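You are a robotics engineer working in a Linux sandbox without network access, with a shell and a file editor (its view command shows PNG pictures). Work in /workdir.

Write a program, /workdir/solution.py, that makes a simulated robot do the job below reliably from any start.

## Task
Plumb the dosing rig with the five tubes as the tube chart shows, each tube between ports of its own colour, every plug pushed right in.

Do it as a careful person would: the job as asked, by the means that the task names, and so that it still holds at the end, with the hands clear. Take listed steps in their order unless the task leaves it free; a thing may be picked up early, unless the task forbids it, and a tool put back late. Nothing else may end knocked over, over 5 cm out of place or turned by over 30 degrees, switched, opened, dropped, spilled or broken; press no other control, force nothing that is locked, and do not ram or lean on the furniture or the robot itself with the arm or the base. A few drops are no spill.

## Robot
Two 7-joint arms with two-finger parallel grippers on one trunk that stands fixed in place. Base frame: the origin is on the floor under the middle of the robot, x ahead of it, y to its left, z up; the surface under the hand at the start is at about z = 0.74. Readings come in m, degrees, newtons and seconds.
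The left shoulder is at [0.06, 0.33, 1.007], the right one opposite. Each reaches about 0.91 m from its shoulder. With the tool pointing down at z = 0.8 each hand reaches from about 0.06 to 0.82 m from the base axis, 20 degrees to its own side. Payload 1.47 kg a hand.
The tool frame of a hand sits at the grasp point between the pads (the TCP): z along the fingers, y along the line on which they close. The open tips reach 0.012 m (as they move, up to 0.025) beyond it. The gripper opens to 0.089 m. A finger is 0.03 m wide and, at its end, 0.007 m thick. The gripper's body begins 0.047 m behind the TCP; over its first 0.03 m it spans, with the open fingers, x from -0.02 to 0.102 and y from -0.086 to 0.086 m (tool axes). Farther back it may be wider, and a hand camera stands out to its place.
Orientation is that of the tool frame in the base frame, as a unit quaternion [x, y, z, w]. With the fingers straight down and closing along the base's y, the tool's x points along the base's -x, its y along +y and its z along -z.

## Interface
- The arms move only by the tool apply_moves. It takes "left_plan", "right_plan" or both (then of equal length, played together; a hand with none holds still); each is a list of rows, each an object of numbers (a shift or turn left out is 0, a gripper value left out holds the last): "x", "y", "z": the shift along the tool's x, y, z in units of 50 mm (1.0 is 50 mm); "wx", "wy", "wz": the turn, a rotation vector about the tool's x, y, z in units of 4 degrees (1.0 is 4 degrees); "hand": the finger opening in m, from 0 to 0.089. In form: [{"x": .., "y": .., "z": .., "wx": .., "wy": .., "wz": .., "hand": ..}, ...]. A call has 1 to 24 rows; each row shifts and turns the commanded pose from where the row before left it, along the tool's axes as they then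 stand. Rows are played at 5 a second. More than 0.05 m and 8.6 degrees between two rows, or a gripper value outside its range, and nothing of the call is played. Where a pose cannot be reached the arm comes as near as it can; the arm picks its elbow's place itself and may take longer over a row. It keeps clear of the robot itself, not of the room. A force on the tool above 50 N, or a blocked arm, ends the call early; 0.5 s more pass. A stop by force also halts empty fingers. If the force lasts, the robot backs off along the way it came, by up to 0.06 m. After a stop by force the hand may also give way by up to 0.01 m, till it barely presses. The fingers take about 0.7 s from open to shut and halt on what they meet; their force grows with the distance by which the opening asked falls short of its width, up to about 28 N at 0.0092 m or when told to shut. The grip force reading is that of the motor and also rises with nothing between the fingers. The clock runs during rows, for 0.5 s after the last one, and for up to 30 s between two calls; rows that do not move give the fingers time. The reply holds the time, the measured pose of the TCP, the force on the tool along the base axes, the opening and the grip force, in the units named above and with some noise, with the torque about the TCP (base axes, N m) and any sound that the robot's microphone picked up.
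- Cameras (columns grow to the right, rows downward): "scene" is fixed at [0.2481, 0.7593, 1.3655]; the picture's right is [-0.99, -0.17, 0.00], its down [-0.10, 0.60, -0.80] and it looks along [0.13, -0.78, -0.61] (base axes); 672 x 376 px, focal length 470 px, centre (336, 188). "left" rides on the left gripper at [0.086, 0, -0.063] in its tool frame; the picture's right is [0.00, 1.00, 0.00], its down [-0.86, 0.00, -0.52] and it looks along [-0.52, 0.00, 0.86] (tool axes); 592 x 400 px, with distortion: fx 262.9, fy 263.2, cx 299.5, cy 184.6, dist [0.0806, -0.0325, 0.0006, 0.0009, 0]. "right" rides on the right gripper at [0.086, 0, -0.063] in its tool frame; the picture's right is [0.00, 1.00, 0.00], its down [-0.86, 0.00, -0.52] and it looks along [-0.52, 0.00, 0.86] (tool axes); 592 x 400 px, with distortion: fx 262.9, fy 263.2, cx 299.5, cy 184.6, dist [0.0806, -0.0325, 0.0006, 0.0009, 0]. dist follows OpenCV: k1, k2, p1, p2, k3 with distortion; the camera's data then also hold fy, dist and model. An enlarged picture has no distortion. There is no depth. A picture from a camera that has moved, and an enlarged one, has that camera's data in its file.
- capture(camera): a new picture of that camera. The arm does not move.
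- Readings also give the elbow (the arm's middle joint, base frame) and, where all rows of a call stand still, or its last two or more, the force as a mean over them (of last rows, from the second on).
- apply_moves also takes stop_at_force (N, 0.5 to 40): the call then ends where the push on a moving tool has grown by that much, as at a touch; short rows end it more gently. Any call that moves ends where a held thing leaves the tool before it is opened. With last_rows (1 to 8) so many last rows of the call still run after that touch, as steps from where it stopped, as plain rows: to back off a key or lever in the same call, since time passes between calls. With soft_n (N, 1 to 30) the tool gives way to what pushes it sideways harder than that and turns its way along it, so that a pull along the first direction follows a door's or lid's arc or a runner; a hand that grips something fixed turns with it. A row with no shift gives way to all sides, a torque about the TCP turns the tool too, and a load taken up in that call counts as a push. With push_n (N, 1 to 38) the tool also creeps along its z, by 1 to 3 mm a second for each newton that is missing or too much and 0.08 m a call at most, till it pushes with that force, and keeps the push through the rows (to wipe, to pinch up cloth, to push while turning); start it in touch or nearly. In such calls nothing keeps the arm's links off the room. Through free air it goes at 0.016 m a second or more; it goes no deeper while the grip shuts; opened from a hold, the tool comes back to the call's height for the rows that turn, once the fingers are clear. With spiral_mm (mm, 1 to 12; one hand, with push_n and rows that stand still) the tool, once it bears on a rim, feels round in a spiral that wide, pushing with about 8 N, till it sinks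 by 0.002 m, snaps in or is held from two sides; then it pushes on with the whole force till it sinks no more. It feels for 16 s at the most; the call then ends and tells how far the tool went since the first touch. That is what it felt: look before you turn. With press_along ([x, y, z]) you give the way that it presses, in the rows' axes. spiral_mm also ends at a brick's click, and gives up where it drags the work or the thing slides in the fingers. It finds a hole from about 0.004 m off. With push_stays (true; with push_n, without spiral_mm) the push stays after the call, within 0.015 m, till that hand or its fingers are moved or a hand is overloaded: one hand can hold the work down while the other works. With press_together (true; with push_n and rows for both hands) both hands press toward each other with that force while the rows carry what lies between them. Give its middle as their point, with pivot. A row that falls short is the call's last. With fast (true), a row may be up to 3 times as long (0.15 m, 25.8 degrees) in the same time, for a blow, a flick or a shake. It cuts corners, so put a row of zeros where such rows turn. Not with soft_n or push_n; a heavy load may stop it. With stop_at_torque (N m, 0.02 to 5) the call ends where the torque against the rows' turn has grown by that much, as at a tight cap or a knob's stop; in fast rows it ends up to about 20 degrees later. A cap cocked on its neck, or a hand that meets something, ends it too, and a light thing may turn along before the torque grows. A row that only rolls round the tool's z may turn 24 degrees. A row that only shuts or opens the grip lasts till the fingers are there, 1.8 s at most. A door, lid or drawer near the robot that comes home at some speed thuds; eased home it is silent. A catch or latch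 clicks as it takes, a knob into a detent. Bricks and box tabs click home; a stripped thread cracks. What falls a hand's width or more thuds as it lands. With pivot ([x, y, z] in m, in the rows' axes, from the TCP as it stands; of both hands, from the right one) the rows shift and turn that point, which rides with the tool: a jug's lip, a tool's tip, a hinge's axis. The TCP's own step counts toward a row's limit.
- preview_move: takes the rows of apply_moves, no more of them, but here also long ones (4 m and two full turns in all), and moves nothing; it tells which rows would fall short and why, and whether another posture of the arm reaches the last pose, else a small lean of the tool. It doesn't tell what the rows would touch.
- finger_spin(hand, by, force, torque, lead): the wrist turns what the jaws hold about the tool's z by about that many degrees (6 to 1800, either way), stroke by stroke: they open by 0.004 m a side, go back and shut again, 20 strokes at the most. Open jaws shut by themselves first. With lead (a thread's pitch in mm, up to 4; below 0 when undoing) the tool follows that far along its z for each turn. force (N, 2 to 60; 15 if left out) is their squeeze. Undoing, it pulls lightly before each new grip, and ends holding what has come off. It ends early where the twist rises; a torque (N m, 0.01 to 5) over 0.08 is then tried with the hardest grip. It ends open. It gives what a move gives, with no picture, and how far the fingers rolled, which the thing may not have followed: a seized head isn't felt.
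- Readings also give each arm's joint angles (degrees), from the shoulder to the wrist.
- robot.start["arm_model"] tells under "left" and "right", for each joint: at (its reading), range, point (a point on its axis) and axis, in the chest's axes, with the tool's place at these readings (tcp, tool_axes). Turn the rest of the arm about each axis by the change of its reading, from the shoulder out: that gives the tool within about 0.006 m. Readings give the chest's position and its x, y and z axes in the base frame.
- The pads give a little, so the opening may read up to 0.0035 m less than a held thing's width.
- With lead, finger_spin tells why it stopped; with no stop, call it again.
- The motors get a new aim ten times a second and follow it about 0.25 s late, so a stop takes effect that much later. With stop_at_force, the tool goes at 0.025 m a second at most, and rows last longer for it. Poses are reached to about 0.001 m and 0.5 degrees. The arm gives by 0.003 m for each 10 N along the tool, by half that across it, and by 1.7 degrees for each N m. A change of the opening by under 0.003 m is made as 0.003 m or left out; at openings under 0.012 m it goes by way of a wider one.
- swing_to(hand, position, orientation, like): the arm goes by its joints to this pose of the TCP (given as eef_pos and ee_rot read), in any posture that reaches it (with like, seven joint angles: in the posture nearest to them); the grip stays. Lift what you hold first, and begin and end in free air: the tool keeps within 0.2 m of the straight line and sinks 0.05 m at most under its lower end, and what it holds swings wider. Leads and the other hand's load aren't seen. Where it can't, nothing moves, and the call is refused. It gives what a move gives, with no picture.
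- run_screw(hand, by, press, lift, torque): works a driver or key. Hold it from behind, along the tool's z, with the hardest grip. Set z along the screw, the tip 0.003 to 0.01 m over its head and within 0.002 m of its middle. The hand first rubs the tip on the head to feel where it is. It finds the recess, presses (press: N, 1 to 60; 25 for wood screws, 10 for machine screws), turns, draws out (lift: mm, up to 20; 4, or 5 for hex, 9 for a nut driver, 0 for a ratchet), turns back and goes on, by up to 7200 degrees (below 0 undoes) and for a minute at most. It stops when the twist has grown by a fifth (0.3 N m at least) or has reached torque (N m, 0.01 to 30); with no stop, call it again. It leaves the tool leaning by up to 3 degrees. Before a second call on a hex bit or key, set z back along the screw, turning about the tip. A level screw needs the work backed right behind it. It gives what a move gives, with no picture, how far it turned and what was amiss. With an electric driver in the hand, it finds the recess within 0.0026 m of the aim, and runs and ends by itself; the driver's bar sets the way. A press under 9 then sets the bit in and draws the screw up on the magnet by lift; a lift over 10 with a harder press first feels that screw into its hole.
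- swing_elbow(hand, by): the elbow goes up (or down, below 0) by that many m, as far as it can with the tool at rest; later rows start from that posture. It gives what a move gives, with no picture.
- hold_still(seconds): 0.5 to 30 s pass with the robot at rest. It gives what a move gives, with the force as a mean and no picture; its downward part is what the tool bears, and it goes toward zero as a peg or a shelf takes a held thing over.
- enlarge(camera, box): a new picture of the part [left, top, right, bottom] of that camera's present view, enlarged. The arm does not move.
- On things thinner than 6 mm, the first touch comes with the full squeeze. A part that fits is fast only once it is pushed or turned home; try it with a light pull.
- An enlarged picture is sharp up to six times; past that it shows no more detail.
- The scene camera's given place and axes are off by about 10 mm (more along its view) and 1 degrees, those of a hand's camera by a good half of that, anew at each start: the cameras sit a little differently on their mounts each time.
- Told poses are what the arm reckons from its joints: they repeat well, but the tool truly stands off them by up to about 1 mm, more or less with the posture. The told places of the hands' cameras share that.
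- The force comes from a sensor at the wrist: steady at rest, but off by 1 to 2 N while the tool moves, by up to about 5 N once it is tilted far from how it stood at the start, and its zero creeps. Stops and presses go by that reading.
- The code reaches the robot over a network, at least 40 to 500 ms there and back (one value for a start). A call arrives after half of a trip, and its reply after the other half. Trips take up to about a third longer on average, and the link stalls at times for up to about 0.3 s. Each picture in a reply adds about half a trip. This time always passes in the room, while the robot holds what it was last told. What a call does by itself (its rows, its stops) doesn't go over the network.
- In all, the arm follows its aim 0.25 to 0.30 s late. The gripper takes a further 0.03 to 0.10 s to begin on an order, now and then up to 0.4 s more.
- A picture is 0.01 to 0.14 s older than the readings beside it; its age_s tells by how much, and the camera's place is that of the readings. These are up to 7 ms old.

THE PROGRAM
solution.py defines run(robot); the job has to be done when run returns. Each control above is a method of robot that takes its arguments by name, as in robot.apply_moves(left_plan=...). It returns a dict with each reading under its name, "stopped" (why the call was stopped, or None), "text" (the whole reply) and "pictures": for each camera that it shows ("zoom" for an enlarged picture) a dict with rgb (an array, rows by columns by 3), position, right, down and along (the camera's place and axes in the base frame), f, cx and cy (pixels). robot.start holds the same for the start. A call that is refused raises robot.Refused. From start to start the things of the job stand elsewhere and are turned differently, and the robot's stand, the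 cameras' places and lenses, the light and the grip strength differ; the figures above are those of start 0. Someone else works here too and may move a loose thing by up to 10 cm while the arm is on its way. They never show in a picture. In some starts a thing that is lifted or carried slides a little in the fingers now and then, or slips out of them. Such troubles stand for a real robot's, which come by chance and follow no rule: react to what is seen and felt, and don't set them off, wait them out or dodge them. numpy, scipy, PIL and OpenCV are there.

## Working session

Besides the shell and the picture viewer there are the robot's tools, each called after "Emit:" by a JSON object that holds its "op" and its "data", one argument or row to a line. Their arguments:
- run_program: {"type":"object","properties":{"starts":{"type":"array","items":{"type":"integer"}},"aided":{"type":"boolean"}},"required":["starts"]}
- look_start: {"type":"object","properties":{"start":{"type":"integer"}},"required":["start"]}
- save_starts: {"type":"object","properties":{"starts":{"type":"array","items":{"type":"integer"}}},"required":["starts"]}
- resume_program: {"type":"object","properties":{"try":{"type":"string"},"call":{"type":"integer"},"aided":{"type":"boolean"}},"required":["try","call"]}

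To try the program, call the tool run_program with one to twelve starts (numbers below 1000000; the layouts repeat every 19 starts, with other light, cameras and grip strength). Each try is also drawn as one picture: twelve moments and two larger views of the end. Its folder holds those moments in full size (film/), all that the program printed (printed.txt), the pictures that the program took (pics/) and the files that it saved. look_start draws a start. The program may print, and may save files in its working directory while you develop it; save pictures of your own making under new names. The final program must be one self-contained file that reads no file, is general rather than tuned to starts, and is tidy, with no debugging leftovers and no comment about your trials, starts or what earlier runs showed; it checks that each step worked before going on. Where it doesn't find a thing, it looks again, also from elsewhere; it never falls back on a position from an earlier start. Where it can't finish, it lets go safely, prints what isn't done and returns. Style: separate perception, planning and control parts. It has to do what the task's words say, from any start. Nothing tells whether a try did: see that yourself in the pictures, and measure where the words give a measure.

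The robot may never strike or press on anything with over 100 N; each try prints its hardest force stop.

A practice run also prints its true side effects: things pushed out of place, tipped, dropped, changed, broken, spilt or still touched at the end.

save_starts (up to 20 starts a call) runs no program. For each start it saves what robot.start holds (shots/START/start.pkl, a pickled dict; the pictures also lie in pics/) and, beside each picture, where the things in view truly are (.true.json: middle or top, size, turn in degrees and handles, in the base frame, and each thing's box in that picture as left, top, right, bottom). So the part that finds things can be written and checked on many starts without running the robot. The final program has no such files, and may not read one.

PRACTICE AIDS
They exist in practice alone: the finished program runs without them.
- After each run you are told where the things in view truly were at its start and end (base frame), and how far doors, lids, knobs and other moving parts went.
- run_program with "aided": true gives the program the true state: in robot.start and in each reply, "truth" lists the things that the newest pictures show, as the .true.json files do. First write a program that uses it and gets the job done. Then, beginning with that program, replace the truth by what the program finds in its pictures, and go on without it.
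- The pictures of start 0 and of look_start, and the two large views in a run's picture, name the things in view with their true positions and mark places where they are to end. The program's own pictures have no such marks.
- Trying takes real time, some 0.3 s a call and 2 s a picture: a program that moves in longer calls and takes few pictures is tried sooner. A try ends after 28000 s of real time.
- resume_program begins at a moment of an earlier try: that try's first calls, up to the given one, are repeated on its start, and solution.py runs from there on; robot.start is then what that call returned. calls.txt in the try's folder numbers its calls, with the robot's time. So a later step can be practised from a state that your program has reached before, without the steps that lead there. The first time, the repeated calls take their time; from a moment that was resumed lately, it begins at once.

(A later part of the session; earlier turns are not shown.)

```bash
cd /workdir && cat src/p2_*.py 2>/dev/null || cat src/p2.py
```

```text
# ======================================================================================
# Planning
# ======================================================================================

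ARMS_APART = 0.205                                      # the robot keeps its arms' lines this far apart
REACHED = 0.001                                         # a pose that is missed by less counts as reached
PARKED = np.radians([-90, -5, 0, 110, 0, 105, 0])
MAST = np.array([[-0.085, 0.0, 0.74], [-0.085, 0.0, 1.9]])


def camera_pose(eye, target, picture_down):
    """Tool pose that puts the hand's camera at `eye`, looking at `target`."""
    along = unit(np.asarray(target) - eye)
    right = unit(np.cross(picture_down, along))
    axes = np.array([right, np.cross(along, right), along]).T @ CAMERA_AXES.T
    return eye - axes @ CAMERA_PLACE, axes


class Arm:
    """Kinematics of one arm. Joint vectors come in stacks of shape (n, 7)."""

    BALL_RADII = np.array([0.07, 0.07, 0.065, 0.065, 0.07, 0.06, 0.06, 0.07, 0.075, 0.07,
                           0.05, 0.047, 0.062, 0.068, 0.04, 0.035])
    FIRST_WRIST_BALL = 9

    def __init__(self, start, hand):
        model = start["arm_model"][hand]
        chest, origin = np.array(start["chest axes"]).T, np.array(start["chest position"])
        self.zero = np.radians(model["at"])
        self.limits = np.radians(model["range"])
        self.points = np.array(model["point"]) @ chest.T + origin
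        self.axes = unit(np.array(model["axis"]) @ chest.T)
        self.tcp = chest @ model["tcp"] + origin
        self.tool = Rotation.from_matrix(chest @ np.array(model["tool_axes"]).T).as_matrix()
        self.cross = np.cross(np.eye(3), self.axes[:, None])
        self.easy = self.limits + np.radians([[30, -30]])
        self.easy[:4] = np.radians([(-90, 90), (-42, 70), (-70, 70), (55, 150)])

    def frames(self, q):
        """TCP, tool axes, and each joint's point and axis."""
        rotation, shift = np.tile(np.eye(3), (len(q), 1, 1)), np.zeros((len(q), 3))
        points, axes = [], []
        for point, axis, cross, angle in zip(self.points, self.axes, self.cross, (q - self.zero).T):
            points.append(rotation @ point + shift)
            axes.append(rotation @ axis)
            angle = angle[:, None, None]
            rotation = rotation @ (np.eye(3) + np.sin(angle) * cross + (1 - np.cos(angle)) * (cross @ cross))
            shift = points[-1] - rotation @ point
        return rotation @ self.tcp + shift, rotation @ self.tool, np.stack(points, 1), np.stack(axes, 1)

    def strain(self, q):
        """How awkward postures are, and the gradient of that."""
        over = (q - np.clip(q, self.easy[:, 0], self.easy[:, 1])) / 0.35
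        pull = np.array([0.05, 0.03, 0.3, 0.0, 0.02, 0.0, 0.0])
        straight = 0.7 * np.exp(-(q[:, 5] / 0.35) ** 2)
        gradient = 2 * over / 0.35 + 2 * pull * q
        gradient[:, 5] -= 2 * straight * q[:, 5] / 0.35 ** 2
        return (over ** 2 + pull * q ** 2).sum(1) + straight, gradient

    def solve(self, position, axes, seed, steps=12, ease=0.0, loose=np.zeros((1, 3))):
        """Postures near the seeds for tool poses, and by how much they miss them.

        A turn about the axes `loose` is left free. With `ease` the arm uses its freedom to seek comfort.
        """
        q = np.array(seed, float)
        low, high = self.limits[:, 0] + 0.06, self.limits[:, 1] - 0.06
        weight = 0.25 * (np.eye(3) - loose[:, :, None] * loose[:, None])
        for step in range(steps + 1):
            tcp, tool, points, joints = self.frames(q)
            error = np.c_[position - tcp, (turn_of(axes @ tool.transpose(0, 2, 1))[:, None] @ weight)[:, 0]]
            if step == steps:
                break
            jacobian = np.concatenate([np.cross(joints, tcp[:, None] - points), joints @ weight], 2)
            jacobian *= ((q > low) & (q < high))[:, :, None]
            inverse = jacobian @ np.linalg.inv(jacobian.transpose(0, 2, 1) @ jacobian + 5e-5 * np.eye(6))
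            change = np.einsum("nij,nj->ni", inverse, error)
            if ease and step < steps - 2:
                wish = -ease * self.strain(q)[1]
                wish -= np.einsum("nij,nkj,nk->ni", inverse, jacobian, wish)
                change += wish / np.maximum(np.abs(wish).max(1, keepdims=True) / 0.08, 1.0)
            change /= np.maximum(np.abs(change).max(1, keepdims=True) / 0.4, 1.0)
            q = np.clip(q + change, low, high)
        return q, np.linalg.norm(error, axis=1)

    def bones(self, q):
        """The arm as a line: foot, shoulder, elbow, wrist, flange and TCP."""
        tcp, _, points, _ = self.frames(q)
        return np.stack([points[:, 0] - 0.27 * UP, *(points[:, k] for k in (0, 3, 4, 6)), tcp], 1)

    def balls(self, q):
        """Centres of the balls that stand for the arm, from the base to the fingers."""
        tcp, tool, points, axes = self.frames(q)
        shoulder, upper, elbow, wrist = points[:, 0], points[:, 2], points[:, 3], points[:, 4]
        forearm = axes[:, 4] * np.sign(np.sum(axes[:, 4] * (wrist - elbow), 1, keepdims=True))
        links = [shoulder - 0.15 * UP, shoulder, 0.65 * shoulder + 0.35 * upper,
                 0.3 * shoulder + 0.7 * upper, elbow]
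        links += [wrist - back * forearm for back in (0.30, 0.22, 0.14, 0.07, 0.0)]
        hand = [(0, 0, -0.245), (0, 0, -0.17), (0, 0, -0.105), (0, 0, -0.055), (0, 0, -0.005),
                (0.096, 0, -0.072)]
        return np.stack(links + [tcp + tool @ np.array(p) for p in hand], 1)


def segment_distance(points, ends):
    """Distance of points (..., 3) to each of some segments (n, 2, 3)."""
    start, span = ends[:, 0], ends[:, 1] - ends[:, 0]
    offset = points[..., None, :] - start
    along = np.clip((offset * span).sum(-1) / np.maximum((span * span).sum(-1), 1e-12), 0, 1)
    return np.linalg.norm(offset - along[..., None] * span, axis=-1)


class Room:
    """What an arm has to keep clear of."""

    def __init__(self, arms):
        self.arms = arms
        self.rig = None
        self.gaps = {}                          # for each filled port, how far its plug stands out
        self.plugs = []
        self.tubes = np.zeros((0, 3))           # points along the tubes

    def show(self, plugs):
        self.plugs = plugs
        self.tubes = np.vstack([np.zeros((0, 3))] + [plug.tube for k, plug in enumerate(plugs)
                                                     if plug.tube is not None and plug.partner not in plugs[:k]])

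    def bodies(self, but):
        """The plugs, but for some, as segments."""
        return np.array([MAST] + [plug.at([COLLAR_END + 0.004, SPIGOT_END - 0.006])
                                  for plug in self.plugs if plug not in but])

    def standing(self, but):
        """The plugs in the ports, but for one port, as segments that take in the tube's stiff start."""
        return np.array([MAST] + [plug.at([COLLAR_END - 0.01, BODY_HALF]) for plug in self.plugs
                                  if plug.port not in (None, but)])

    def solid_distance(self, points):
        """Distance of points to the bench and the rig."""
        if self.rig is None:
            return points[..., 2] - TABLE_Z - 0.11 - 0.2 * (points[..., 0] > 0.64)
        return np.minimum(points[..., 2] - TABLE_Z, self.rig.distance(points))

    def arm_clearance(self, hand, q, other_q):
        """Least gap between the links and the room, the mast, the arm's base or the other arm."""
        arm = self.arms[hand]
        balls, radii, wrist = arm.balls(q), Arm.BALL_RADII, Arm.FIRST_WRIST_BALL
        gaps = [self.solid_distance(balls[:, 4:wrist + 3]) - radii[4:wrist + 3],
                segment_distance(balls[:, 2:], MAST[None])[..., 0] - radii[2:] - 0.04]
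        own = np.linalg.norm(balls[:, wrist:, None] - balls[:, None, :4], axis=-1) - radii[wrist:, None] - radii[:4]
        bones = arm.bones(q)
        middles = np.concatenate([bones[:, 2:], (bones[:, 2:-1] + bones[:, 3:]) / 2], 1)
        other = self.arms[other_hand(hand)].bones(other_q[None])[0]
        gaps += [own.reshape(len(q), -1),
                 segment_distance(middles, np.stack([other[:-1], other[1:]], 1)).min(2) - ARMS_APART]
        return np.concatenate(gaps, 1).min(1)

    def free_clearance(self, hand, q, other_q, opening):
        """Like arm_clearance, with the hand also kept off the bench, the rig and the tubes."""
        arm = self.arms[hand]
        tcp, tool = arm.frames(q)[:2]
        skin = tcp[:, None] + hand_outline(opening)[::5] @ tool.transpose(0, 2, 1)
        gap = np.minimum(self.arm_clearance(hand, q, other_q), self.solid_distance(skin).min(1) - 0.015)
        raised = self.tubes[self.tubes[:, 2] > TABLE_Z + 0.03]
        if len(raised):
            reach = np.linalg.norm(arm.balls(q)[:, -6:, None] - raised, axis=-1).min(2)
            gap = np.minimum(gap, (reach - Arm.BALL_RADII[-6:]).min(1) + 0.01)
        return gap


def other_hand(hand):
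    return HANDS[1 - HANDS.index(hand)]


def is_parked(q):
    return np.abs(q - PARKED)[:6].max() < 0.3


SEEDS = np.radians([(j1, 10, j3, 120, j5, 65, j7) for j1, j3 in ((10, 0), (60, 0), (60, -40), (10, 40))
                    for j5 in (0, -100, 100) for j7 in (-140, -50, 50, 140)])


def plan_posture(room, hand, poses, q_now, other_q, opening):
    """The most comfortable free posture for one of some (position, axes, cost), or None."""
    arm, seeds = room.arms[hand], np.vstack([q_now, SEEDS])
    positions, axes, cost = (np.repeat(np.array(part), len(seeds), axis=0) for part in zip(*poses))
    q, miss = arm.solve(positions, axes, np.tile(seeds, (len(poses), 1)), steps=36, ease=0.3)
    gap = room.free_clearance(hand, q, other_q, opening)
    cost = cost + arm.strain(q)[0] + 0.08 * np.abs(q - q_now).sum(1) + 30 * np.clip(0.03 - gap, 0, None)
    cost[(miss > REACHED) | (gap < 0.0)] = np.inf
    return q[np.argmin(cost)] if np.isfinite(cost.min()) else None


def plan_route(room, hand, q_from, q_to, other_q, opening):
    """Postures to swing through so that the arm stays clear, or None."""
    def gaps(starts, ends, count):
        share = np.linspace(0, 1, count)[:, None, None]
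        q = (starts * (1 - share) + ends * share).reshape(-1, 7)
        return room.free_clearance(hand, q, other_q, opening).reshape(count, -1).min(0)

    needed = min(0.01, room.free_clearance(hand, np.array([q_from, q_to]), other_q, opening).min() - 0.003)
    if gaps(q_from, q_to, 24)[0] >= needed:
        return [q_to]
    arm, random = room.arms[hand], np.random.default_rng(0)
    for spread in (0.2, 0.35, 0.5, 0.8):
        share = random.uniform(0.05, 0.95, (60, 1))
        vias = q_from * (1 - share) + q_to * share + random.normal(0, spread, (60, 7))
        vias[:, 1] -= spread
        vias = np.clip(vias, arm.easy[:, 0] - 0.2, arm.easy[:, 1] + 0.2)
        vias = vias[room.free_clearance(hand, vias, other_q, opening) > 0.02]
        length = np.linalg.norm(vias - q_from, axis=1) + np.linalg.norm(vias - q_to, axis=1)
        for via in vias[np.argsort(length)][:25]:
            if gaps(np.array([q_from, via]), np.array([via, q_to]), 20).min() >= needed:
                return [via, q_to]
    return None
```

```bash
cd /workdir && cat src/p2b.py
```

```text
# ---------------------------------------------------------------------------- grips

NOSE_GAP = 0.003                # how far the body's front face stands out past the fingers
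HOVER = 0.028                   # a carry ends with the spigot's tip this far above the port
APPROACH = 0.055                # length of the straight approach to a grip
LIFT = 0.025
RELEASE = 0.026                 # opening with which the fingers leave a seated plug


def frame(axis, side):
    """Axes with the first along `axis` and the second toward `side`."""
    side = unit(side - np.dot(side, axis) * axis)
    return np.array([axis, side, np.cross(axis, side)]).T


def intended_hold(colour, slant, depth):
    """A plug in the tool frame, `slant` off the fingers, whose tips reach `depth` past its axis."""
    axis = np.array([-np.sin(slant), 0.0, np.cos(slant)])
    side = np.array([-np.cos(slant), 0.0, -np.sin(slant)])
    along = np.array([-FINGER_HALF, 0.0, FINGER_TIP]) @ axis - (BODY_HALF - NOSE_GAP)
    aside = np.array([FINGER_HALF, 0.0, FINGER_TIP]) @ side + depth
    return Plug(colour, along * axis + aside * side, axis)


def tool_pose(hold, centre, plug_frame):
    """The tool pose at which a held plug has some place and frame (axis, side of the hand)."""
    axes = plug_frame @ frame(hold.axis, -UP).T
    return centre - axes @ hold.centre, axes


def slant_for(port):
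    """Over a low port the hand must lean more, for the wrist to clear the bench."""
    return np.radians(80 if PORT_PLACE[port, 2] < 0.05 else 84)


@dataclass
class Grip:
    """A way to take a plug."""
    hold: Plug
    plug_frame: np.ndarray
    position: np.ndarray
    axes: np.ndarray
    slant: float
    opening: float
    shortfall: float                # how much sooner than wished the bench stops the fingers
    cost: float = 0.0


def make_grip(plug, side, slant, opening):
    """The grip from one side of a plug, as deep as the bench allows."""
    plug_frame, depth = frame(plug.axis, side), 0.007 + 0.03 * np.cos(slant)
    position, axes = tool_pose(intended_hold(plug.colour, slant, depth), plug.centre, plug_frame)
    tips = position + np.vstack([finger_outline(opening), finger_outline(2 * BODY_RADIUS)]) @ axes.T
    shortfall = max(0.0, TABLE_Z + 0.001 - tips[:, 2].min()) / max(plug_frame[2, 1], 0.05)
    hold = intended_hold(plug.colour, slant, depth - shortfall)
    return Grip(hold, plug_frame, *tool_pose(hold, plug.centre, plug_frame), slant, opening, shortfall)


def plan_grips(room, plug, slant):
    """The ways to grip a plug without meeting anything else, best first."""
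    upper = frame(plug.axis, UP if np.hypot(*plug.axis[:2]) > 0.2 else room.rig.direction((-1.0, 0.0, 0.0)))[:, 1]
    bodies = room.bodies(but=[plug])
    tubes = room.tubes
    if plug.tube is not None:
        tubes = tubes[cdist(tubes, plug.tube[:10]).min(1) > 1e-6]
    tubes = tubes[np.linalg.norm(tubes - plug.centre, axis=1) < 0.2]
    grips = []
    for roll, lean in itertools.product(np.radians([0, -15, 15, -30, 30, -50, 50, -75, 75]), (slant, np.radians(70))):
        options = []
        for opening in (0.034, 0.024):
            grip = make_grip(plug, turn(plug.axis * roll) @ upper, lean, opening)
            skin = grip.position + hand_outline(opening) @ grip.axes.T
            room_for_body = room.solid_distance(grip.position + body_outline(opening) @ grip.axes.T).min()
            if (min(room.rig.distance(skin).min(), room_for_body) < 0.002
                    or grip.shortfall > (0.0075 if roll == 0 and lean == slant else 0.0035)):
                continue
            shut = grip.position + finger_outline(2 * BODY_RADIUS) @ grip.axes.T
            swept = np.vstack([skin, shut] + [skin - back * grip.axes[:, 2] for back in (0.02, 0.04)])
            grip.cost = (0.3 * abs(roll) + 80 * grip.shortfall + 0.5 * (opening < 0.03) + 1.0 * (lean != slant)
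                         + 300 * max(0.0, 0.008 - room_for_body)
                         + min(8.0, 800 * max(0.0, 0.004 + BODY_RADIUS - segment_distance(swept, bodies).min())))
            if len(tubes):
                weights = np.where(np.linalg.norm(tubes - plug.centre, axis=1) < 0.04, 900, 250)
                grip.cost += (weights * np.clip(0.005 + TUBE_RADIUS - cdist(swept, tubes).min(0), 0, None)).max()
            options.append(grip)
        grips += sorted(options, key=lambda grip: grip.cost)[:1]
    return sorted(grips, key=lambda grip: grip.cost)


# ---------------------------------------------------------------------------- carries

HANG = 0.32                     # height of a level plug at which the tube's other plug hangs free
SPAN = 0.19                     # distance from a port at which the other plug comes to rest

# Shapes of a carry: from how far in front and above it comes to the port, the stretch of the way on
# which the plug is tipped upright, and a cost.
CARRY_STYLES = ((0.08, 0.03, (0.5, 1.0), 0.0), (0.06, 0.03, (0.25, 0.95), 0.15), (0.02, 0.05, (0.2, 1.0), 0.4),
                (0.0, 0.06, (0.5, 1.0), 0.6))
# How far a hanging tube is turned from the line of the ports toward its touchdown place, and a
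# cost: the less it is turned, the easier for the arm, but the closer its other end comes to the rig.
SKEWS = ((1.0, 0.0), (0.6, 1.0), (0.2, 3.0))
LEVEL_SEEDS = np.radians([(j1, 25, j3, 125, side * j5, j6, side * j7)
                          for j1, j3 in ((60, 0), (-10, 0), (30, 50), (30, -50)) for side in (1, -1)
                          for j5, j6, j7 in ((-110, 65, 150), (-110, 65, -150), (40, -50, 30), (40, -50, -30))])


def curve(guides, count):
    """Points along the cubic Bezier curve of four guide points."""
    s = np.linspace(0, 1, count)[:, None]
    return np.c_[(1 - s) ** 3, 3 * s * (1 - s) ** 2, 3 * s ** 2 * (1 - s), s ** 3] @ np.array(guides)


def toward_mate(port):
    return np.sign(PORT_PLACE[MATE[port], 1] - PORT_PLACE[port, 1])


def plan_landing(room, plug, port):
    """Where a tube's free end should touch down and come to rest when `plug` goes to a port."""
    rig = room.rig
    others = [other for other in room.plugs if other not in (plug, plug.partner)]
    tubes = np.vstack([MAST] + [other.tube for other in others if other.tube is not None])
    options = []
    for x in (-0.095, -0.11, -0.125, -0.14):
        sideways = np.sqrt(SPAN ** 2 - (x - PORT_PLACE[port, 0]) ** 2)
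        rest, down = (rig.place((x + ahead, np.clip(PORT_PLACE[port, 1] + toward_mate(port) * y, -0.39, 0.30), 0.0))
                      for ahead, y in ((0.0, sideways), (-0.015, sideways + 0.05)))
        track = np.linspace(rest, down, 5)
        cost = (60 * max(0.0, 0.035 - segment_distance(track, room.bodies(but=[plug, plug.partner])).min())
                + 50 * max(0.0, 0.02 - np.linalg.norm(tubes - rest, axis=1).min()) + 8 * abs(x + 0.11))
        options.append((cost, down, rest))
    return min(options, key=lambda option: option[0])


def heading(direction):
    """The angle of a direction from straight ahead, from 0 to a full turn."""
    return np.arctan2(direction[1], direction[0]) % (2 * np.pi)


def peel_paths(rig, plug, plug_frame, port, down):
    """(places, frames, cost) of ways to lift a plug so that its tube peels off the bench without
    dragging, and to bring it to where its other end hangs over a touchdown place."""
    start = plug.centre + LIFT * UP
    back = ((plug.partner.centre if plug.partner else plug.at(-0.3)) - plug.centre) * [1, 1, 0]
    top = rig.local(plug.centre + 0.7 * back)
    top = rig.place((np.clip(top[0], -0.17, -0.11), top[1], HANG))
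    rise = curve([start, start + 0.15 * UP, top - 0.4 * back - 0.03 * UP, top], 5)[:-1]
    share = np.clip(np.linspace(-0.3, 1, 10), 0, 1)[:, None]
    levelling = turn_of(frame(unit(plug.axis * [1, 1, 0]), UP) @ plug_frame.T)
    paths = []
    for skew, cost in SKEWS:
        axis = unit(rig.direction((PORT_PLACE[port] - rig.local(down)) * [skew, 1, 0]))
        places = np.vstack([rise, np.linspace(top, down + 0.02 * axis + HANG * UP, 6)])
        yaw = heading(axis) - heading(plug.axis)
        for way in [yaw] + [yaw - 2 * np.pi * np.sign(yaw)] * int(abs(yaw) > np.pi):
            paths.append((places, turn(share * way * UP) @ turn(share * levelling) @ plug_frame, cost + 0.3 * abs(way)))
    return paths


def carry_path(rig, start, plug_frame, port, style, count=11):
    """Places and frames of a plug from some place to upright over a port, leaving its roll aside."""
    bulge, height, tips, _ = style
    end = rig.port(port) + (SPIGOT_END + HOVER) * UP
    leave = rig.local(start)
    if leave[2] > HANG - 0.05:
        leave += (0.0, 0.5 * (PORT_PLACE[port, 1] - leave[1]), -0.06)
    else:
        leave = (min(leave[0], -0.10), leave[1], leave[2] + 0.06)
    places = curve([start, rig.place(leave), end + rig.direction((-bulge, 0.0, height)), end], count)
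    tip = np.interp(np.linspace(0, 1, count), tips, (0, 1))[:, None]
    axis = plug_frame[:, 0]
    return places, turn(tip * unit(np.cross(axis, -UP)) * angle_between(axis, -UP)) @ plug_frame


@dataclass
class Transfer:
    """How one plug gets from the bench into its port."""
    hand: str
    plug: Plug
    port: int
    grip: Grip
    front: np.ndarray               # level direction from the port toward the hand
    above: np.ndarray               # posture from which the grip is approached
    carry: np.ndarray               # postures from the lift to above the port
    arch: np.ndarray                # where the tube is expected to run afterwards
    cost: float


def seat_postures(room, hand, hold, port):
    """(front, posture, cost) of the distinct ways in which an arm can seat a plug in a port."""
    arm, rig = room.arms[hand], room.rig
    azimuths = np.radians([0, -12, 12, -24, 24, -36, 36, -50, 50])
    fronts = np.array([rig.direction((-np.cos(a), np.sin(a), 0.0)) for a in azimuths])
    positions, axes = tool_pose(hold, rig.port(port) + BODY_HALF * UP, np.array([frame(-UP, f) for f in fronts]))
    which = np.repeat(np.arange(len(fronts)), len(LEVEL_SEEDS))
    q, miss = arm.solve(positions[which], axes[which], np.tile(LEVEL_SEEDS, (len(fronts), 1)), 36, 0.3)
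    skin = positions[:, None] + hand_outline(RELEASE) @ axes.transpose(0, 2, 1)
    beside = segment_distance(skin, room.standing(but=port)).min((1, 2)) - BODY_RADIUS
    gap = room.arm_clearance(hand, q, PARKED)
    cost = (0.5 * arm.strain(q)[0] + 50 * np.clip(0.025 - gap, 0, None)
            + (np.abs(azimuths) + 200 * np.clip(0.009 - beside, 0, None))[which])
    fits = (room.solid_distance(skin[:, 80:]).min(1) > 0.002) & (beside > 0.003)
    good = (miss < REACHED) & (gap > 0.004) & fits[which]
    found = []
    for k in np.flatnonzero(good)[np.argsort(cost[good])]:
        if all(which[k] != which[j] or np.abs(q[k] - q[j]).max() > 0.6 for j in found):
            found.append(k)
    return [(fronts[which[k]], q[k], cost[k]) for k in found[:24]]


def follow_backward(room, hand, hold, places, frames, q, rolling):
    """Postures along paths (path, step) of a held plug that end near `q`, and the paths' costs.

    The hand's roll round the plug agrees with the frames up to the first of the steps `rolling`,
    changes evenly over these steps, and is the arm's own choice after them. It is kept still once
    the plug is nearly upright, for there the tube would swing round with it.
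    """
    arm, in_hand = room.arms[hand], frame(hold.axis, -UP)
    postures, cost = np.zeros(places.shape[:2] + (7,)), np.zeros(len(q))
    alive = np.arange(len(q))
    for step in reversed(range(places.shape[1])):
        if not len(alive):
            break
        wished, now = frames[alive, step], arm.frames(q)[1] @ in_hand
        axis = wished[:, :, 0]
        offset = wished.transpose(0, 2, 1) @ turn(np.cross(now[:, :, 0], axis)) @ now
        kept = 1.0 if step >= rolling[-1] else max(step - rolling[0], 0) / max(step + 1 - rolling[0], 1)
        roll = kept * np.arctan2(offset[:, 2, 1], offset[:, 1, 1])
        position, axes = tool_pose(hold, places[alive, step], turn(roll[:, None] * axis) @ wished)
        found, miss = arm.solve(position, axes, q, 7, 0.15, axis * (axis[:, 2:] > -0.9) * (step >= rolling[-1]))
        gap = room.arm_clearance(hand, found, PARKED)
        leeway = REACHED + 0.008 * min(max(step - 2, 0), places.shape[1] - 1 - step, 4)
        good = (miss < leeway) & (gap > 0.004) & (np.abs(found - q).max(1) < 0.8)
        postures[alive, step] = found
        cost[alive] += ((0.4 if step == 1 else 0.05) * (arm.strain(found)[0] + 100 * np.clip(0.025 - gap, 0, None))
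                        + 15 * miss + 0.15 * np.sum((found - q) ** 2, 1))
        cost[alive[~good]] = np.inf
        alive, q = alive[good], found[good]
    return postures, cost


def plan_transfer(room, hand, plug, port, grip):
    """The best way for a hand to bring a gripped plug to a port, or None.

    Postures at the port are followed backward to the grip, so the arm needs no flip on the way.
    """
    rig = room.rig
    seats = seat_postures(room, hand, grip.hold, port)
    if not seats:
        return None
    tail = rig.port(port) + (BODY_HALF - COLLAR_END) * UP
    first_end = plug.partner is None or plug.partner.port is None
    if first_end:
        _, down, rest = plan_landing(room, plug, port)
        leads, rolling = peel_paths(rig, plug, grip.plug_frame, port, down), range(4, 12)
        arch = curve([tail, tail + 0.1 * UP, 0.7 * rest + 0.3 * tail + 0.06 * UP, rest], 40)
    else:
        leads, rolling = [((plug.centre + LIFT * UP)[None], grip.plug_frame[None], 0.0)], range(2, 11)
        arch = curve([tail, tail + 0.14 * UP, plug.partner.at(-0.16), plug.partner.at(COLLAR_END)], 40)
    paths = []
    for (lead_places, lead_frames, lead_cost), style in itertools.product(leads, CARRY_STYLES):
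        places, frames = carry_path(rig, lead_places[-1], lead_frames[-1], port, style)
        paths.append(([plug.centre - APPROACH * grip.axes[:, 2], plug.centre, *lead_places[:-1], *places],
                      [grip.plug_frame, grip.plug_frame, *lead_frames[:-1], *frames], lead_cost + style[3]))
    places, frames, path_cost = (np.repeat(part, len(seats), axis=0) for part in zip(*paths))
    fronts, q, seat_cost = (np.array(part * len(paths)) for part in zip(*seats))
    postures, cost = follow_backward(room, hand, grip.hold, places, frames, q, rolling)
    cost += path_cost + seat_cost + grip.cost

    bodies = room.bodies(but=[plug, plug.partner] if first_end else [plug])
    raised = np.vstack([MAST] + [other.tube[other.tube[:, 2] > TABLE_Z + 0.03] for other in room.plugs
                                 if other.tube is not None and other not in (plug, plug.partner)])
    best = None
    for k in np.argsort(cost)[:16]:
        if best is not None and cost[k] > best.cost or not np.isfinite(cost[k]):
            break
        tcp, tool = room.arms[hand].frames(postures[k, 2:])[:2]
        skin = tcp[:, None] + hand_outline(0.015)[::2] @ tool.transpose(0, 2, 1)
        if room.solid_distance(skin).min() > 0.006:
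            total = (cost[k] + min(4.0, 300 * max(0.0, 0.008 + BODY_RADIUS - segment_distance(skin, bodies).min()))
                     + 80 * max(0.0, 0.015 - cdist(skin[-8:].reshape(-1, 3), raised).min())
                     + 80 * max(0.0, 0.025 - cdist(skin[-1] - 0.04 * UP, arch[14:]).min()))
            if best is None or total < best.cost:
                best = Transfer(hand, plug, port, grip, fronts[k], postures[k, 0], postures[k, 2:], arch, float(total))
                best.info = divmod(int(k) // len(seats), len(CARRY_STYLES))
    return best


def plan_seat(room, hand, hold, place, front, q):
    """The tool pose that has a held plug home in the port at `place`, or None.

    The plug may lean a little if the arm, now at `q`, could not bring it quite upright.
    """
    aside = np.cross(UP, front)
    for lean in np.radians([0, 2.5, -2.5, 5, -5]):
        plug_frame = turn(lean * aside) @ frame(-UP, front)
        tip = place - (SPIGOT_END - BODY_HALF) * UP
        position, axes = tool_pose(hold, tip - SPIGOT_END * plug_frame[:, 0], plug_frame)
        posture, miss = room.arms[hand].solve(position[None], axes[None], q[None], 15)
        body = position + body_outline(2 * BODY_RADIUS) @ axes.T
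        if (miss[0] < REACHED and room.arm_clearance(hand, posture, PARKED)[0] > -0.002
                and room.solid_distance(body).min() > 0):
            return position, axes
    return None


def plan_press(room, port):
    """(hand, posture to approach from, grip) for taking hold of a plug that stands in a port, or None."""
    plug = next(plug for plug in room.plugs if plug.port == port)
    options = []
    for hand in HANDS:
        for front, q, cost in seat_postures(room, hand, intended_hold(plug.colour, slant_for(port), 0.009), port):
            grip = make_grip(plug, front, slant_for(port), RELEASE)
            start = grip.position - APPROACH * grip.axes[:, 2] + LIFT * UP
            posture, miss = room.arms[hand].solve(start[None], grip.axes[None], q[None], 15, 0.15)
            if miss[0] < REACHED and room.arm_clearance(hand, posture, PARKED)[0] > 0.004:
                options.append((cost + 0.5 * room.arms[hand].strain(posture)[0][0], hand, posture[0], grip))
    return min(options, key=lambda option: option[0])[1:] if options else None


def thin_out(arm, postures):
    """As few of a path's postures as keep the tool close to it when going by the joints."""
    tcp, tool = arm.frames(postures)[:2]
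    kept = [0]
    while kept[-1] < len(postures) - 1:
        first = kept[-1]
        for last in range(min(first + 5, len(postures) - 1), first, -1):
            between = arm.frames(np.linspace(postures[first], postures[last], 25))
            off = (np.linalg.norm(between[0][:, None] - tcp[first:last], axis=-1)
                   + 0.06 * np.linalg.norm(between[1][:, None] - tool[first:last], axis=(-2, -1)))
            if (off.min(0) < np.where(tcp[first:last, 2] > TABLE_Z + 0.22, 0.035, 0.018)).all():
                break
        kept.append(last)
    return postures[kept[1:]]


# ---------------------------------------------------------------------------- what to do next

def tangle_cost(plug):
    """How much a tube is weighed down by others; those near the gripped end are lifted the most."""
    if plug.covered is None:
        return 4.0
    places = np.flatnonzero(plug.covered)
    return 0.0 if not len(places) else 2.0 + 2.5 * (1 - places[0] / len(plug.covered))


def open_moves(room):
    """(cost, plug, port) of the moves that would bring the job on. Half-done tubes come first."""
    filled = {plug.port for plug in room.plugs}
    moves = []
    for plug in room.plugs:
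        if plug.port is not None:
            continue
        if plug.partner and plug.partner.port is not None:
            if MATE[plug.partner.port] not in filled:
                moves.append((-20.0, plug, MATE[plug.partner.port]))
            continue
        waiting = any(other.colour == plug.colour and other.port is not None and other.partner is None
                      and MATE[other.port] not in filled for other in room.plugs)
        for port in range(len(PORTS)):
            if PORT_COLOUR[port] == plug.colour and not {port, MATE[port]} & filled and (plug.partner or not waiting):
                crowding, down, _ = plan_landing(room, plug, port)
                turning = angle_between(plug.axis * [1, 1, 0], (room.rig.port(port) - down) * [1, 1, 0])
                moves.append((tangle_cost(plug) + 0.8 * turning + crowding, plug, port))
    return moves


def choose_transfer(room, mishaps):
    """The most promising next transfer, or None. `mishaps` are transfers that went wrong before."""
    def wariness(plug, port, grip, hand=None):
        return sum(1.0 + 1.5 * (angle_between(old.grip.plug_frame[:, 1], grip.plug_frame[:, 1]) < 0.15)
                   + 0.7 * (old.port == port) + 0.7 * (old.hand == hand) for old in mishaps
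                   if old.plug.colour == plug.colour and np.linalg.norm(old.plug.centre - plug.centre) < 0.012)

    grips, leads = {}, []
    for cost, plug, port in open_moves(room):
        key = plug, slant_for(port)
        if key not in grips:
            grips[key] = plan_grips(room, *key)
        leads += [(cost + wariness(plug, port, grip, hand), hand, plug, port, grip)
                  for grip, hand in itertools.product(grips[key][:8], HANDS)]
    best_cost, best = np.inf, None
    for tried, (cost, hand, plug, port, grip) in enumerate(sorted(leads, key=lambda lead: lead[0] + lead[4].cost)):
        if best is not None and (cost + grip.cost + 0.8 > best_cost or tried >= 24):
            break
        transfer = plan_transfer(room, hand, plug, port, grip)
        if transfer is not None and cost + transfer.cost < best_cost:
            best_cost, best = cost + transfer.cost, transfer
    return best
```

```bash
cd /workdir && cat src/p3.py src/p3b.py
```

```text
# ======================================================================================
# Control
# ======================================================================================

class Setback(Exception):
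    """A step did not work out; the job goes on from a fresh look."""


@contextmanager
def tolerating(consequence):
    """Report a setback in a step that the job can do without, and go on."""
    try:
        yield
    except Setback as setback:
        print(f"{consequence}: {setback}")


def plan_row(shift, spin):
    """The row of apply_moves for a shift and a rotation vector in the tool's axes."""
    return dict(zip(("x", "y", "z", "wx", "wy", "wz"), map(float, np.r_[shift / 0.05, np.degrees(spin) / 4])))


class Hands:
    """The robot's two arms and their cameras, with the latest readings."""

    def __init__(self, robot):
        self.robot = robot
        self.reading = robot.start
        self.arms = {hand: Arm(robot.start, hand) for hand in HANDS}
        self.room = Room(self.arms)
        self.gains = dict.fromkeys(HANDS, 1.0)
        self.gains = {hand: colour_gains(self.view(hand, robot.start["pictures"][hand])) for hand in HANDS}

    def call(self, name, **arguments):
        try:
            self.reading = getattr(self.robot, name)(**arguments)
        except self.robot.Refused as refusal:
            raise Setback(f"{name} refused: {refusal}") from None
        return self.reading

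    def pose(self, hand):
        return (np.array(self.reading[hand + "_eef_pos"], float),
                Rotation.from_quat(self.reading[hand + "_ee_rot"]).as_matrix())

    def joints(self, hand):
        return np.radians(self.reading[hand + "_joint angles"])

    def opening(self, hand):
        return float(self.reading[hand + "_opening"])

    def force(self, hand):
        return np.array(self.reading[hand + "_wrist_force"], float)

    def load(self, hand):
        """Force and torque on the tool, as two rows."""
        return np.array([self.force(hand), self.reading[hand + "_ft_torque"]], float)

    def heard(self, sound):
        return any(line.startswith("heard") and sound in line for line in self.reading["text"].splitlines())

    def view(self, hand, picture):
        mount = self.room.rig.mounts[hand] if self.room.rig else np.zeros(6)
        return View(picture, hand, self.opening(hand), self.gains[hand], mount)

    def look(self, hand):
        return self.view(hand, self.robot.capture(camera=hand)["pictures"][hand])

    def zoom(self, hand, point, reach):
        """An enlarged picture of what lies within some reach of a point."""
        position, axes = self.pose(hand)
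        right, down, along = (axes @ CAMERA_AXES).T
        whole = self.view(hand, dict(self.robot.start["pictures"][hand], position=position + axes @ CAMERA_PLACE,
                                     right=right, down=down, along=along))
        size = np.array([whole.width, whole.height])
        half = size * min(0.49, reach / whole.pixel_size(point) / whole.height)
        middle = np.clip(whole.project(point), half, size - half)
        box = [int(v) for v in (*(middle - half), *(middle + half))]
        return self.view(hand, self.robot.enlarge(camera=hand, box=box)["pictures"]["zoom"])

    def grip(self, hand, opening):
        if abs(self.opening(hand) - opening) > 0.002:
            self.call("apply_moves", **{hand + "_plan": [{"hand": float(opening)}]})

    def slide(self, hand, position, axes=None, step=0.02, opening=None, **options):
        """Move the tool in a straight line. Returns why it stopped early, or None."""
        start, start_axes = self.pose(hand)
        spin = np.zeros(3) if axes is None else turn_of(start_axes.T @ axes)
        shift = position - start
        count = int(max(1, np.ceil(np.linalg.norm(shift) / step), np.ceil(np.linalg.norm(spin) / 0.09)))
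        rows = []
        for k in range(count):
            rows.append(plan_row((start_axes @ turn(spin * k / count)).T @ shift / count, spin / count))
        if opening is not None:
            rows[0]["hand"] = float(opening)
        for first in range(0, count, 24):
            stopped = self.call("apply_moves", **{hand + "_plan": rows[first:first + 24]}, **options)["stopped"]
            if stopped:
                return stopped
        return None

    def nudge(self, hand, shift, spin, pivot):
        """Shift the commanded pose and turn it about a point, then rest so that the load reads true."""
        position, axes = self.pose(hand)
        self.call("apply_moves", **{hand + "_plan": [plan_row(shift @ axes, spin @ axes), {}, {}]},
                  pivot=((pivot - position) @ axes).tolist())

    def swing(self, hand, q, splits=2):
        """Go by the joints to a posture, in shorter hops if the robot will not do it in one."""
        tcp, tool = (part[0] for part in self.arms[hand].frames(q[None])[:2])
        try:
            self.call("swing_to", hand=hand, position=tcp.tolist(), like=np.degrees(q).tolist(),
                      orientation=Rotation.from_matrix(tool).as_quat().tolist())
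        except Setback:
            if splits:
                self.swing(hand, (self.joints(hand) + q) / 2, splits - 1)
                self.swing(hand, q, splits - 1)
                return
            self.slide(hand, tcp, tool)
        if np.linalg.norm(self.pose(hand)[0] - tcp) > 0.015:
            raise Setback(f"the {hand} arm fell short: {self.reading['stopped']}")

    def travel(self, hand, q):
        """Bring an empty hand to a posture along a free route; the other arm makes way if need be."""
        if np.abs(q - self.joints(hand)).max() < 0.06:
            return
        other = other_hand(hand)
        route = plan_route(self.room, hand, self.joints(hand), q, self.joints(other), self.opening(hand))
        if route is None and not self.parked(other) and not is_parked(q):
            self.park(other)
            route = plan_route(self.room, hand, self.joints(hand), q, self.joints(other), self.opening(hand))
        if route is None:
            raise Setback(f"no free route for the {hand} arm")
        for posture in route:
            self.swing(hand, posture)

    def parked(self, hand):
        return is_parked(self.joints(hand))

    def park(self, hand):
        """Fold an arm away to its own side, out of the other's way."""
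        if not self.parked(hand):
            self.travel(hand, np.r_[PARKED[:6], np.clip(self.joints(hand)[6], -2.5, 2.5)])

    def point_camera(self, hand, eye, target, picture_down):
        """Bring a hand's camera to a place; it may be rolled if that suits the arm."""
        poses = [(*camera_pose(eye, target, turn(UP * roll) @ picture_down), 0.7 * abs(roll))
                 for roll in (0.0, -0.35, 0.35, -0.8, 0.8)]
        q = plan_posture(self.room, hand, poses, self.joints(hand), PARKED, self.opening(hand))
        if q is None:
            raise Setback(f"the {hand} camera cannot get to {np.round(eye, 2)}")
        if self.room.arm_clearance(hand, q[None], self.joints(other_hand(hand)))[0] < 0.015:
            self.park(other_hand(hand))
        self.travel(hand, q)


# ---------------------------------------------------------------------------- handling a plug

SQUEEZE = 0.004                 # an opening to ask for that gives the hardest grip on a plug
HARDEST_PUSH = 34.0             # N
HOME_DEPTH = SPIGOT_END - BODY_HALF
PROUD = 0.0025                  # a plug that stands higher than this in its port is not home


def holds_plug(hands, hand):
    return 0.0105 < hands.opening(hand) < 0.0175


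def take(hands, hand, plug, grip):
    """From the start of the approach, find a plug closely and grip it. Returns the grip made."""
    views = []
    for distance in (APPROACH, 0.024):
        hands.slide(hand, grip.position - distance * grip.axes[:, 2], grip.axes, opening=grip.opening)
        views.append(hands.zoom(hand, plug.centre, 0.038))
        spread = pose_spread(0.0025 * np.eye(3), 0.1 * np.array(across(plug.axis)))
        plug = search_plug(views, plug, spread * (1.0 if len(views) == 1 else 0.6))
        if plug.match < 0.35:
            raise Setback(f"the {plug.colour} plug is not where it was seen")
        grip = make_grip(plug, grip.plug_frame[:, 1], grip.slant, grip.opening)
    ahead = grip.axes[:, 2]
    hands.slide(hand, grip.position - 0.016 * ahead, grip.axes)
    touched = hands.slide(hand, grip.position + (0.004 if grip.shortfall > 0.001 else 0.0) * ahead, grip.axes,
                          step=0.003, stop_at_force=3)
    position = hands.pose(hand)[0]
    if touched and (grip.position - position) @ ahead > 0.003:
        hands.slide(hand, position - 0.03 * ahead)
        raise Setback(f"the fingers met something beside the {plug.colour} plug")
    if touched:
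        hands.slide(hand, position - 0.001 * ahead)
    hands.grip(hand, SQUEEZE)
    if not holds_plug(hands, hand):
        hands.grip(hand, grip.opening)
        hands.slide(hand, position - 0.03 * ahead)
        raise Setback(f"the fingers did not close squarely on the {plug.colour} plug")
    return grip


def measure_hold(hands, hand, hold):
    """A close picture of the plug in a hand, and the plug's pose in the tool frame."""
    position, axes = hands.pose(hand)
    guess = Plug(hold.colour, position + axes @ hold.centre, axes @ hold.axis)
    view = hands.zoom(hand, guess.at(0.012), 0.036)
    plug = measure_held(view, guess, axes)
    if plug.match < 0.33:
        raise Setback(f"the {hold.colour} plug does not show between the fingers")
    return view, Plug(hold.colour, (plug.centre - position) @ axes, plug.axis @ axes, plug.match)


def carry(hands, hand, postures):
    for q in postures:
        try:
            hands.swing(hand, q)
        finally:
            if not holds_plug(hands, hand):
                raise Setback("the plug slipped out of the fingers")
        if np.linalg.norm(hands.force(hand)) > 8.0:
            raise Setback("the tube is caught")


def aim(hands, hand, hold, port, front):
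    """Bring a held plug just above a port by sight. Returns the hold and the tool pose for home."""
    place = hands.room.rig.port(port)
    for height in (0.013, 0.006):
        view, hold = measure_hold(hands, hand, hold)
        ring = measure_ring(view, port, place, 0.004)
        place = place if ring is None else ring
        home = plan_seat(hands.room, hand, hold, place, front, hands.joints(hand))
        if home is None:
            raise Setback(f"the {hold.colour} plug has turned too far in the fingers")
        hands.slide(hand, home[0] + (HOME_DEPTH + height) * UP, home[1], step=0.01)
    return hold, home


def free_load(hands, hand):
    """What the wrist reads while the hand touches nothing."""
    hands.call("hold_still", seconds=0.5)
    return hands.load(hand)


def push_home(hands, hand, port, tare):
    """Push a plug that has entered its port until it snaps in or the force is spent.

    Side forces and bending would wedge the spigot in its bore, so the hand yields to both.
    """
    bore = hands.room.rig.port(port) - 0.003 * UP
    level = np.array([1.0, 1.0, 0.0])
    for _ in range(16):
        force, torque = hands.load(hand) - tare
        if hands.heard("snap") or force[2] > HARDEST_PUSH:
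            return
        bending = torque + np.cross(hands.pose(hand)[0] - bore, force)
        hands.nudge(hand, 0.0003 * force * level - (0.004 if force[2] < 4 else 0.002) * UP,
                    np.clip(0.07 * bending * level, -0.02, 0.02), bore)


def insert(hands, hand, hold, port, front):
    """Put a held plug into a port, feeling for the hole if the spigot meets the rim."""
    for spiral in (5, 7, 9):
        hold, (home, axes) = aim(hands, hand, hold, port, front)
        tare = free_load(hands, hand)
        hands.slide(hand, home + (HOME_DEPTH - 0.005) * UP, axes, step=0.002, stop_at_force=2.5)
        down = hands.pose(hand)[1].T @ -UP
        hands.call("apply_moves", **{hand + "_plan": [{}] * 3}, push_n=10, spiral_mm=spiral, press_along=down.tolist())
        position = hands.pose(hand)[0]
        if not holds_plug(hands, hand):
            raise Setback("the plug slipped out of the fingers")
        if position[2] - home[2] < HOME_DEPTH - 0.004:
            push_home(hands, hand, port, tare)
            return
        hands.slide(hand, position + (HOVER - 0.004) * UP, step=0.01)
    raise Setback(f"the plug did not find its way into {PORT_NAME[port]}")


def check_port(hands, hand, port):
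    """Note from a close picture whether a plug stands in a port, and how far out."""
    rig, gaps = hands.room.rig, hands.room.gaps
    gap = measure_gap(hands.zoom(hand, rig.port(port) + 0.018 * UP, 0.036), rig, port)
    gaps.pop(port, None)
    if gap is not None:
        gaps[port] = gap
    print("   gap", port, gap)


def let_go(hands, hand, port):
    """Leave a plug in its port and check from close by that it is home."""
    hands.grip(hand, RELEASE)
    position, axes = hands.pose(hand)
    hands.slide(hand, position - 0.03 * axes[:, 2] + 0.003 * UP, step=0.01)
    check_port(hands, hand, port)


def press_again(hands, port):
    """Take a fresh hold of a plug that stands out of its port and push it home."""
    press = plan_press(hands.room, port)
    if press is None:
        raise Setback(f"neither hand gets at the plug in {PORT_NAME[port]}")
    hand, start, grip = press
    hands.park(other_hand(hand))
    hands.grip(hand, grip.opening)
    hands.travel(hand, start)
    try:
        hands.slide(hand, grip.position - 0.03 * grip.axes[:, 2], grip.axes)
        if hands.slide(hand, grip.position, grip.axes, step=0.004, stop_at_force=5):
            raise Setback(f"the fingers met something beside {PORT_NAME[port]}")
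        tare = free_load(hands, hand)
        hands.grip(hand, SQUEEZE)
        if holds_plug(hands, hand):
            push_home(hands, hand, port, tare)
    finally:
        let_go(hands, hand, port)


def clear_hands(hands):
    """Open the hands, and take any that is down among things back and up."""
    for hand in HANDS:
        with tolerating("a hand was left where it is"):
            if hands.opening(hand) < 0.02:
                hands.grip(hand, RELEASE)
            position, axes = hands.pose(hand)
            if position[2] < TABLE_Z + 0.16:
                hands.slide(hand, position - 0.02 * axes[:, 2] + 0.07 * UP, stop_at_force=12)


def put_back(hands, hand, postures):
    """Carry a plug back along the way it came and lay it down."""
    carry(hands, hand, thin_out(hands.arms[hand], postures[::-1]))
    hands.slide(hand, hands.pose(hand)[0] - LIFT * UP, step=0.004, stop_at_force=3)


def run_transfer(hands, transfer):
    hand, room, arm = transfer.hand, hands.room, hands.arms[transfer.hand]
    hands.park(other_hand(hand))
    hands.grip(hand, transfer.grip.opening)
    hands.travel(hand, transfer.above)
    grip = take(hands, hand, transfer.plug, transfer.grip)
    try:
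        hands.slide(hand, hands.pose(hand)[0] + LIFT * UP, step=0.01)
        carry(hands, hand, thin_out(arm, transfer.carry))
        insert(hands, hand, grip.hold, transfer.port, transfer.front)
    except Setback:
        if holds_plug(hands, hand):
            here = np.argmin(np.linalg.norm(transfer.carry - hands.joints(hand), axis=1))
            put_back(hands, hand, np.vstack([transfer.carry[:here + 1], hands.joints(hand)]))
        raise
    room.show([plug for plug in room.plugs if plug not in (transfer.plug, transfer.plug.partner)])
    room.tubes = np.vstack([room.tubes, transfer.arch])
    let_go(hands, hand, transfer.port)
```

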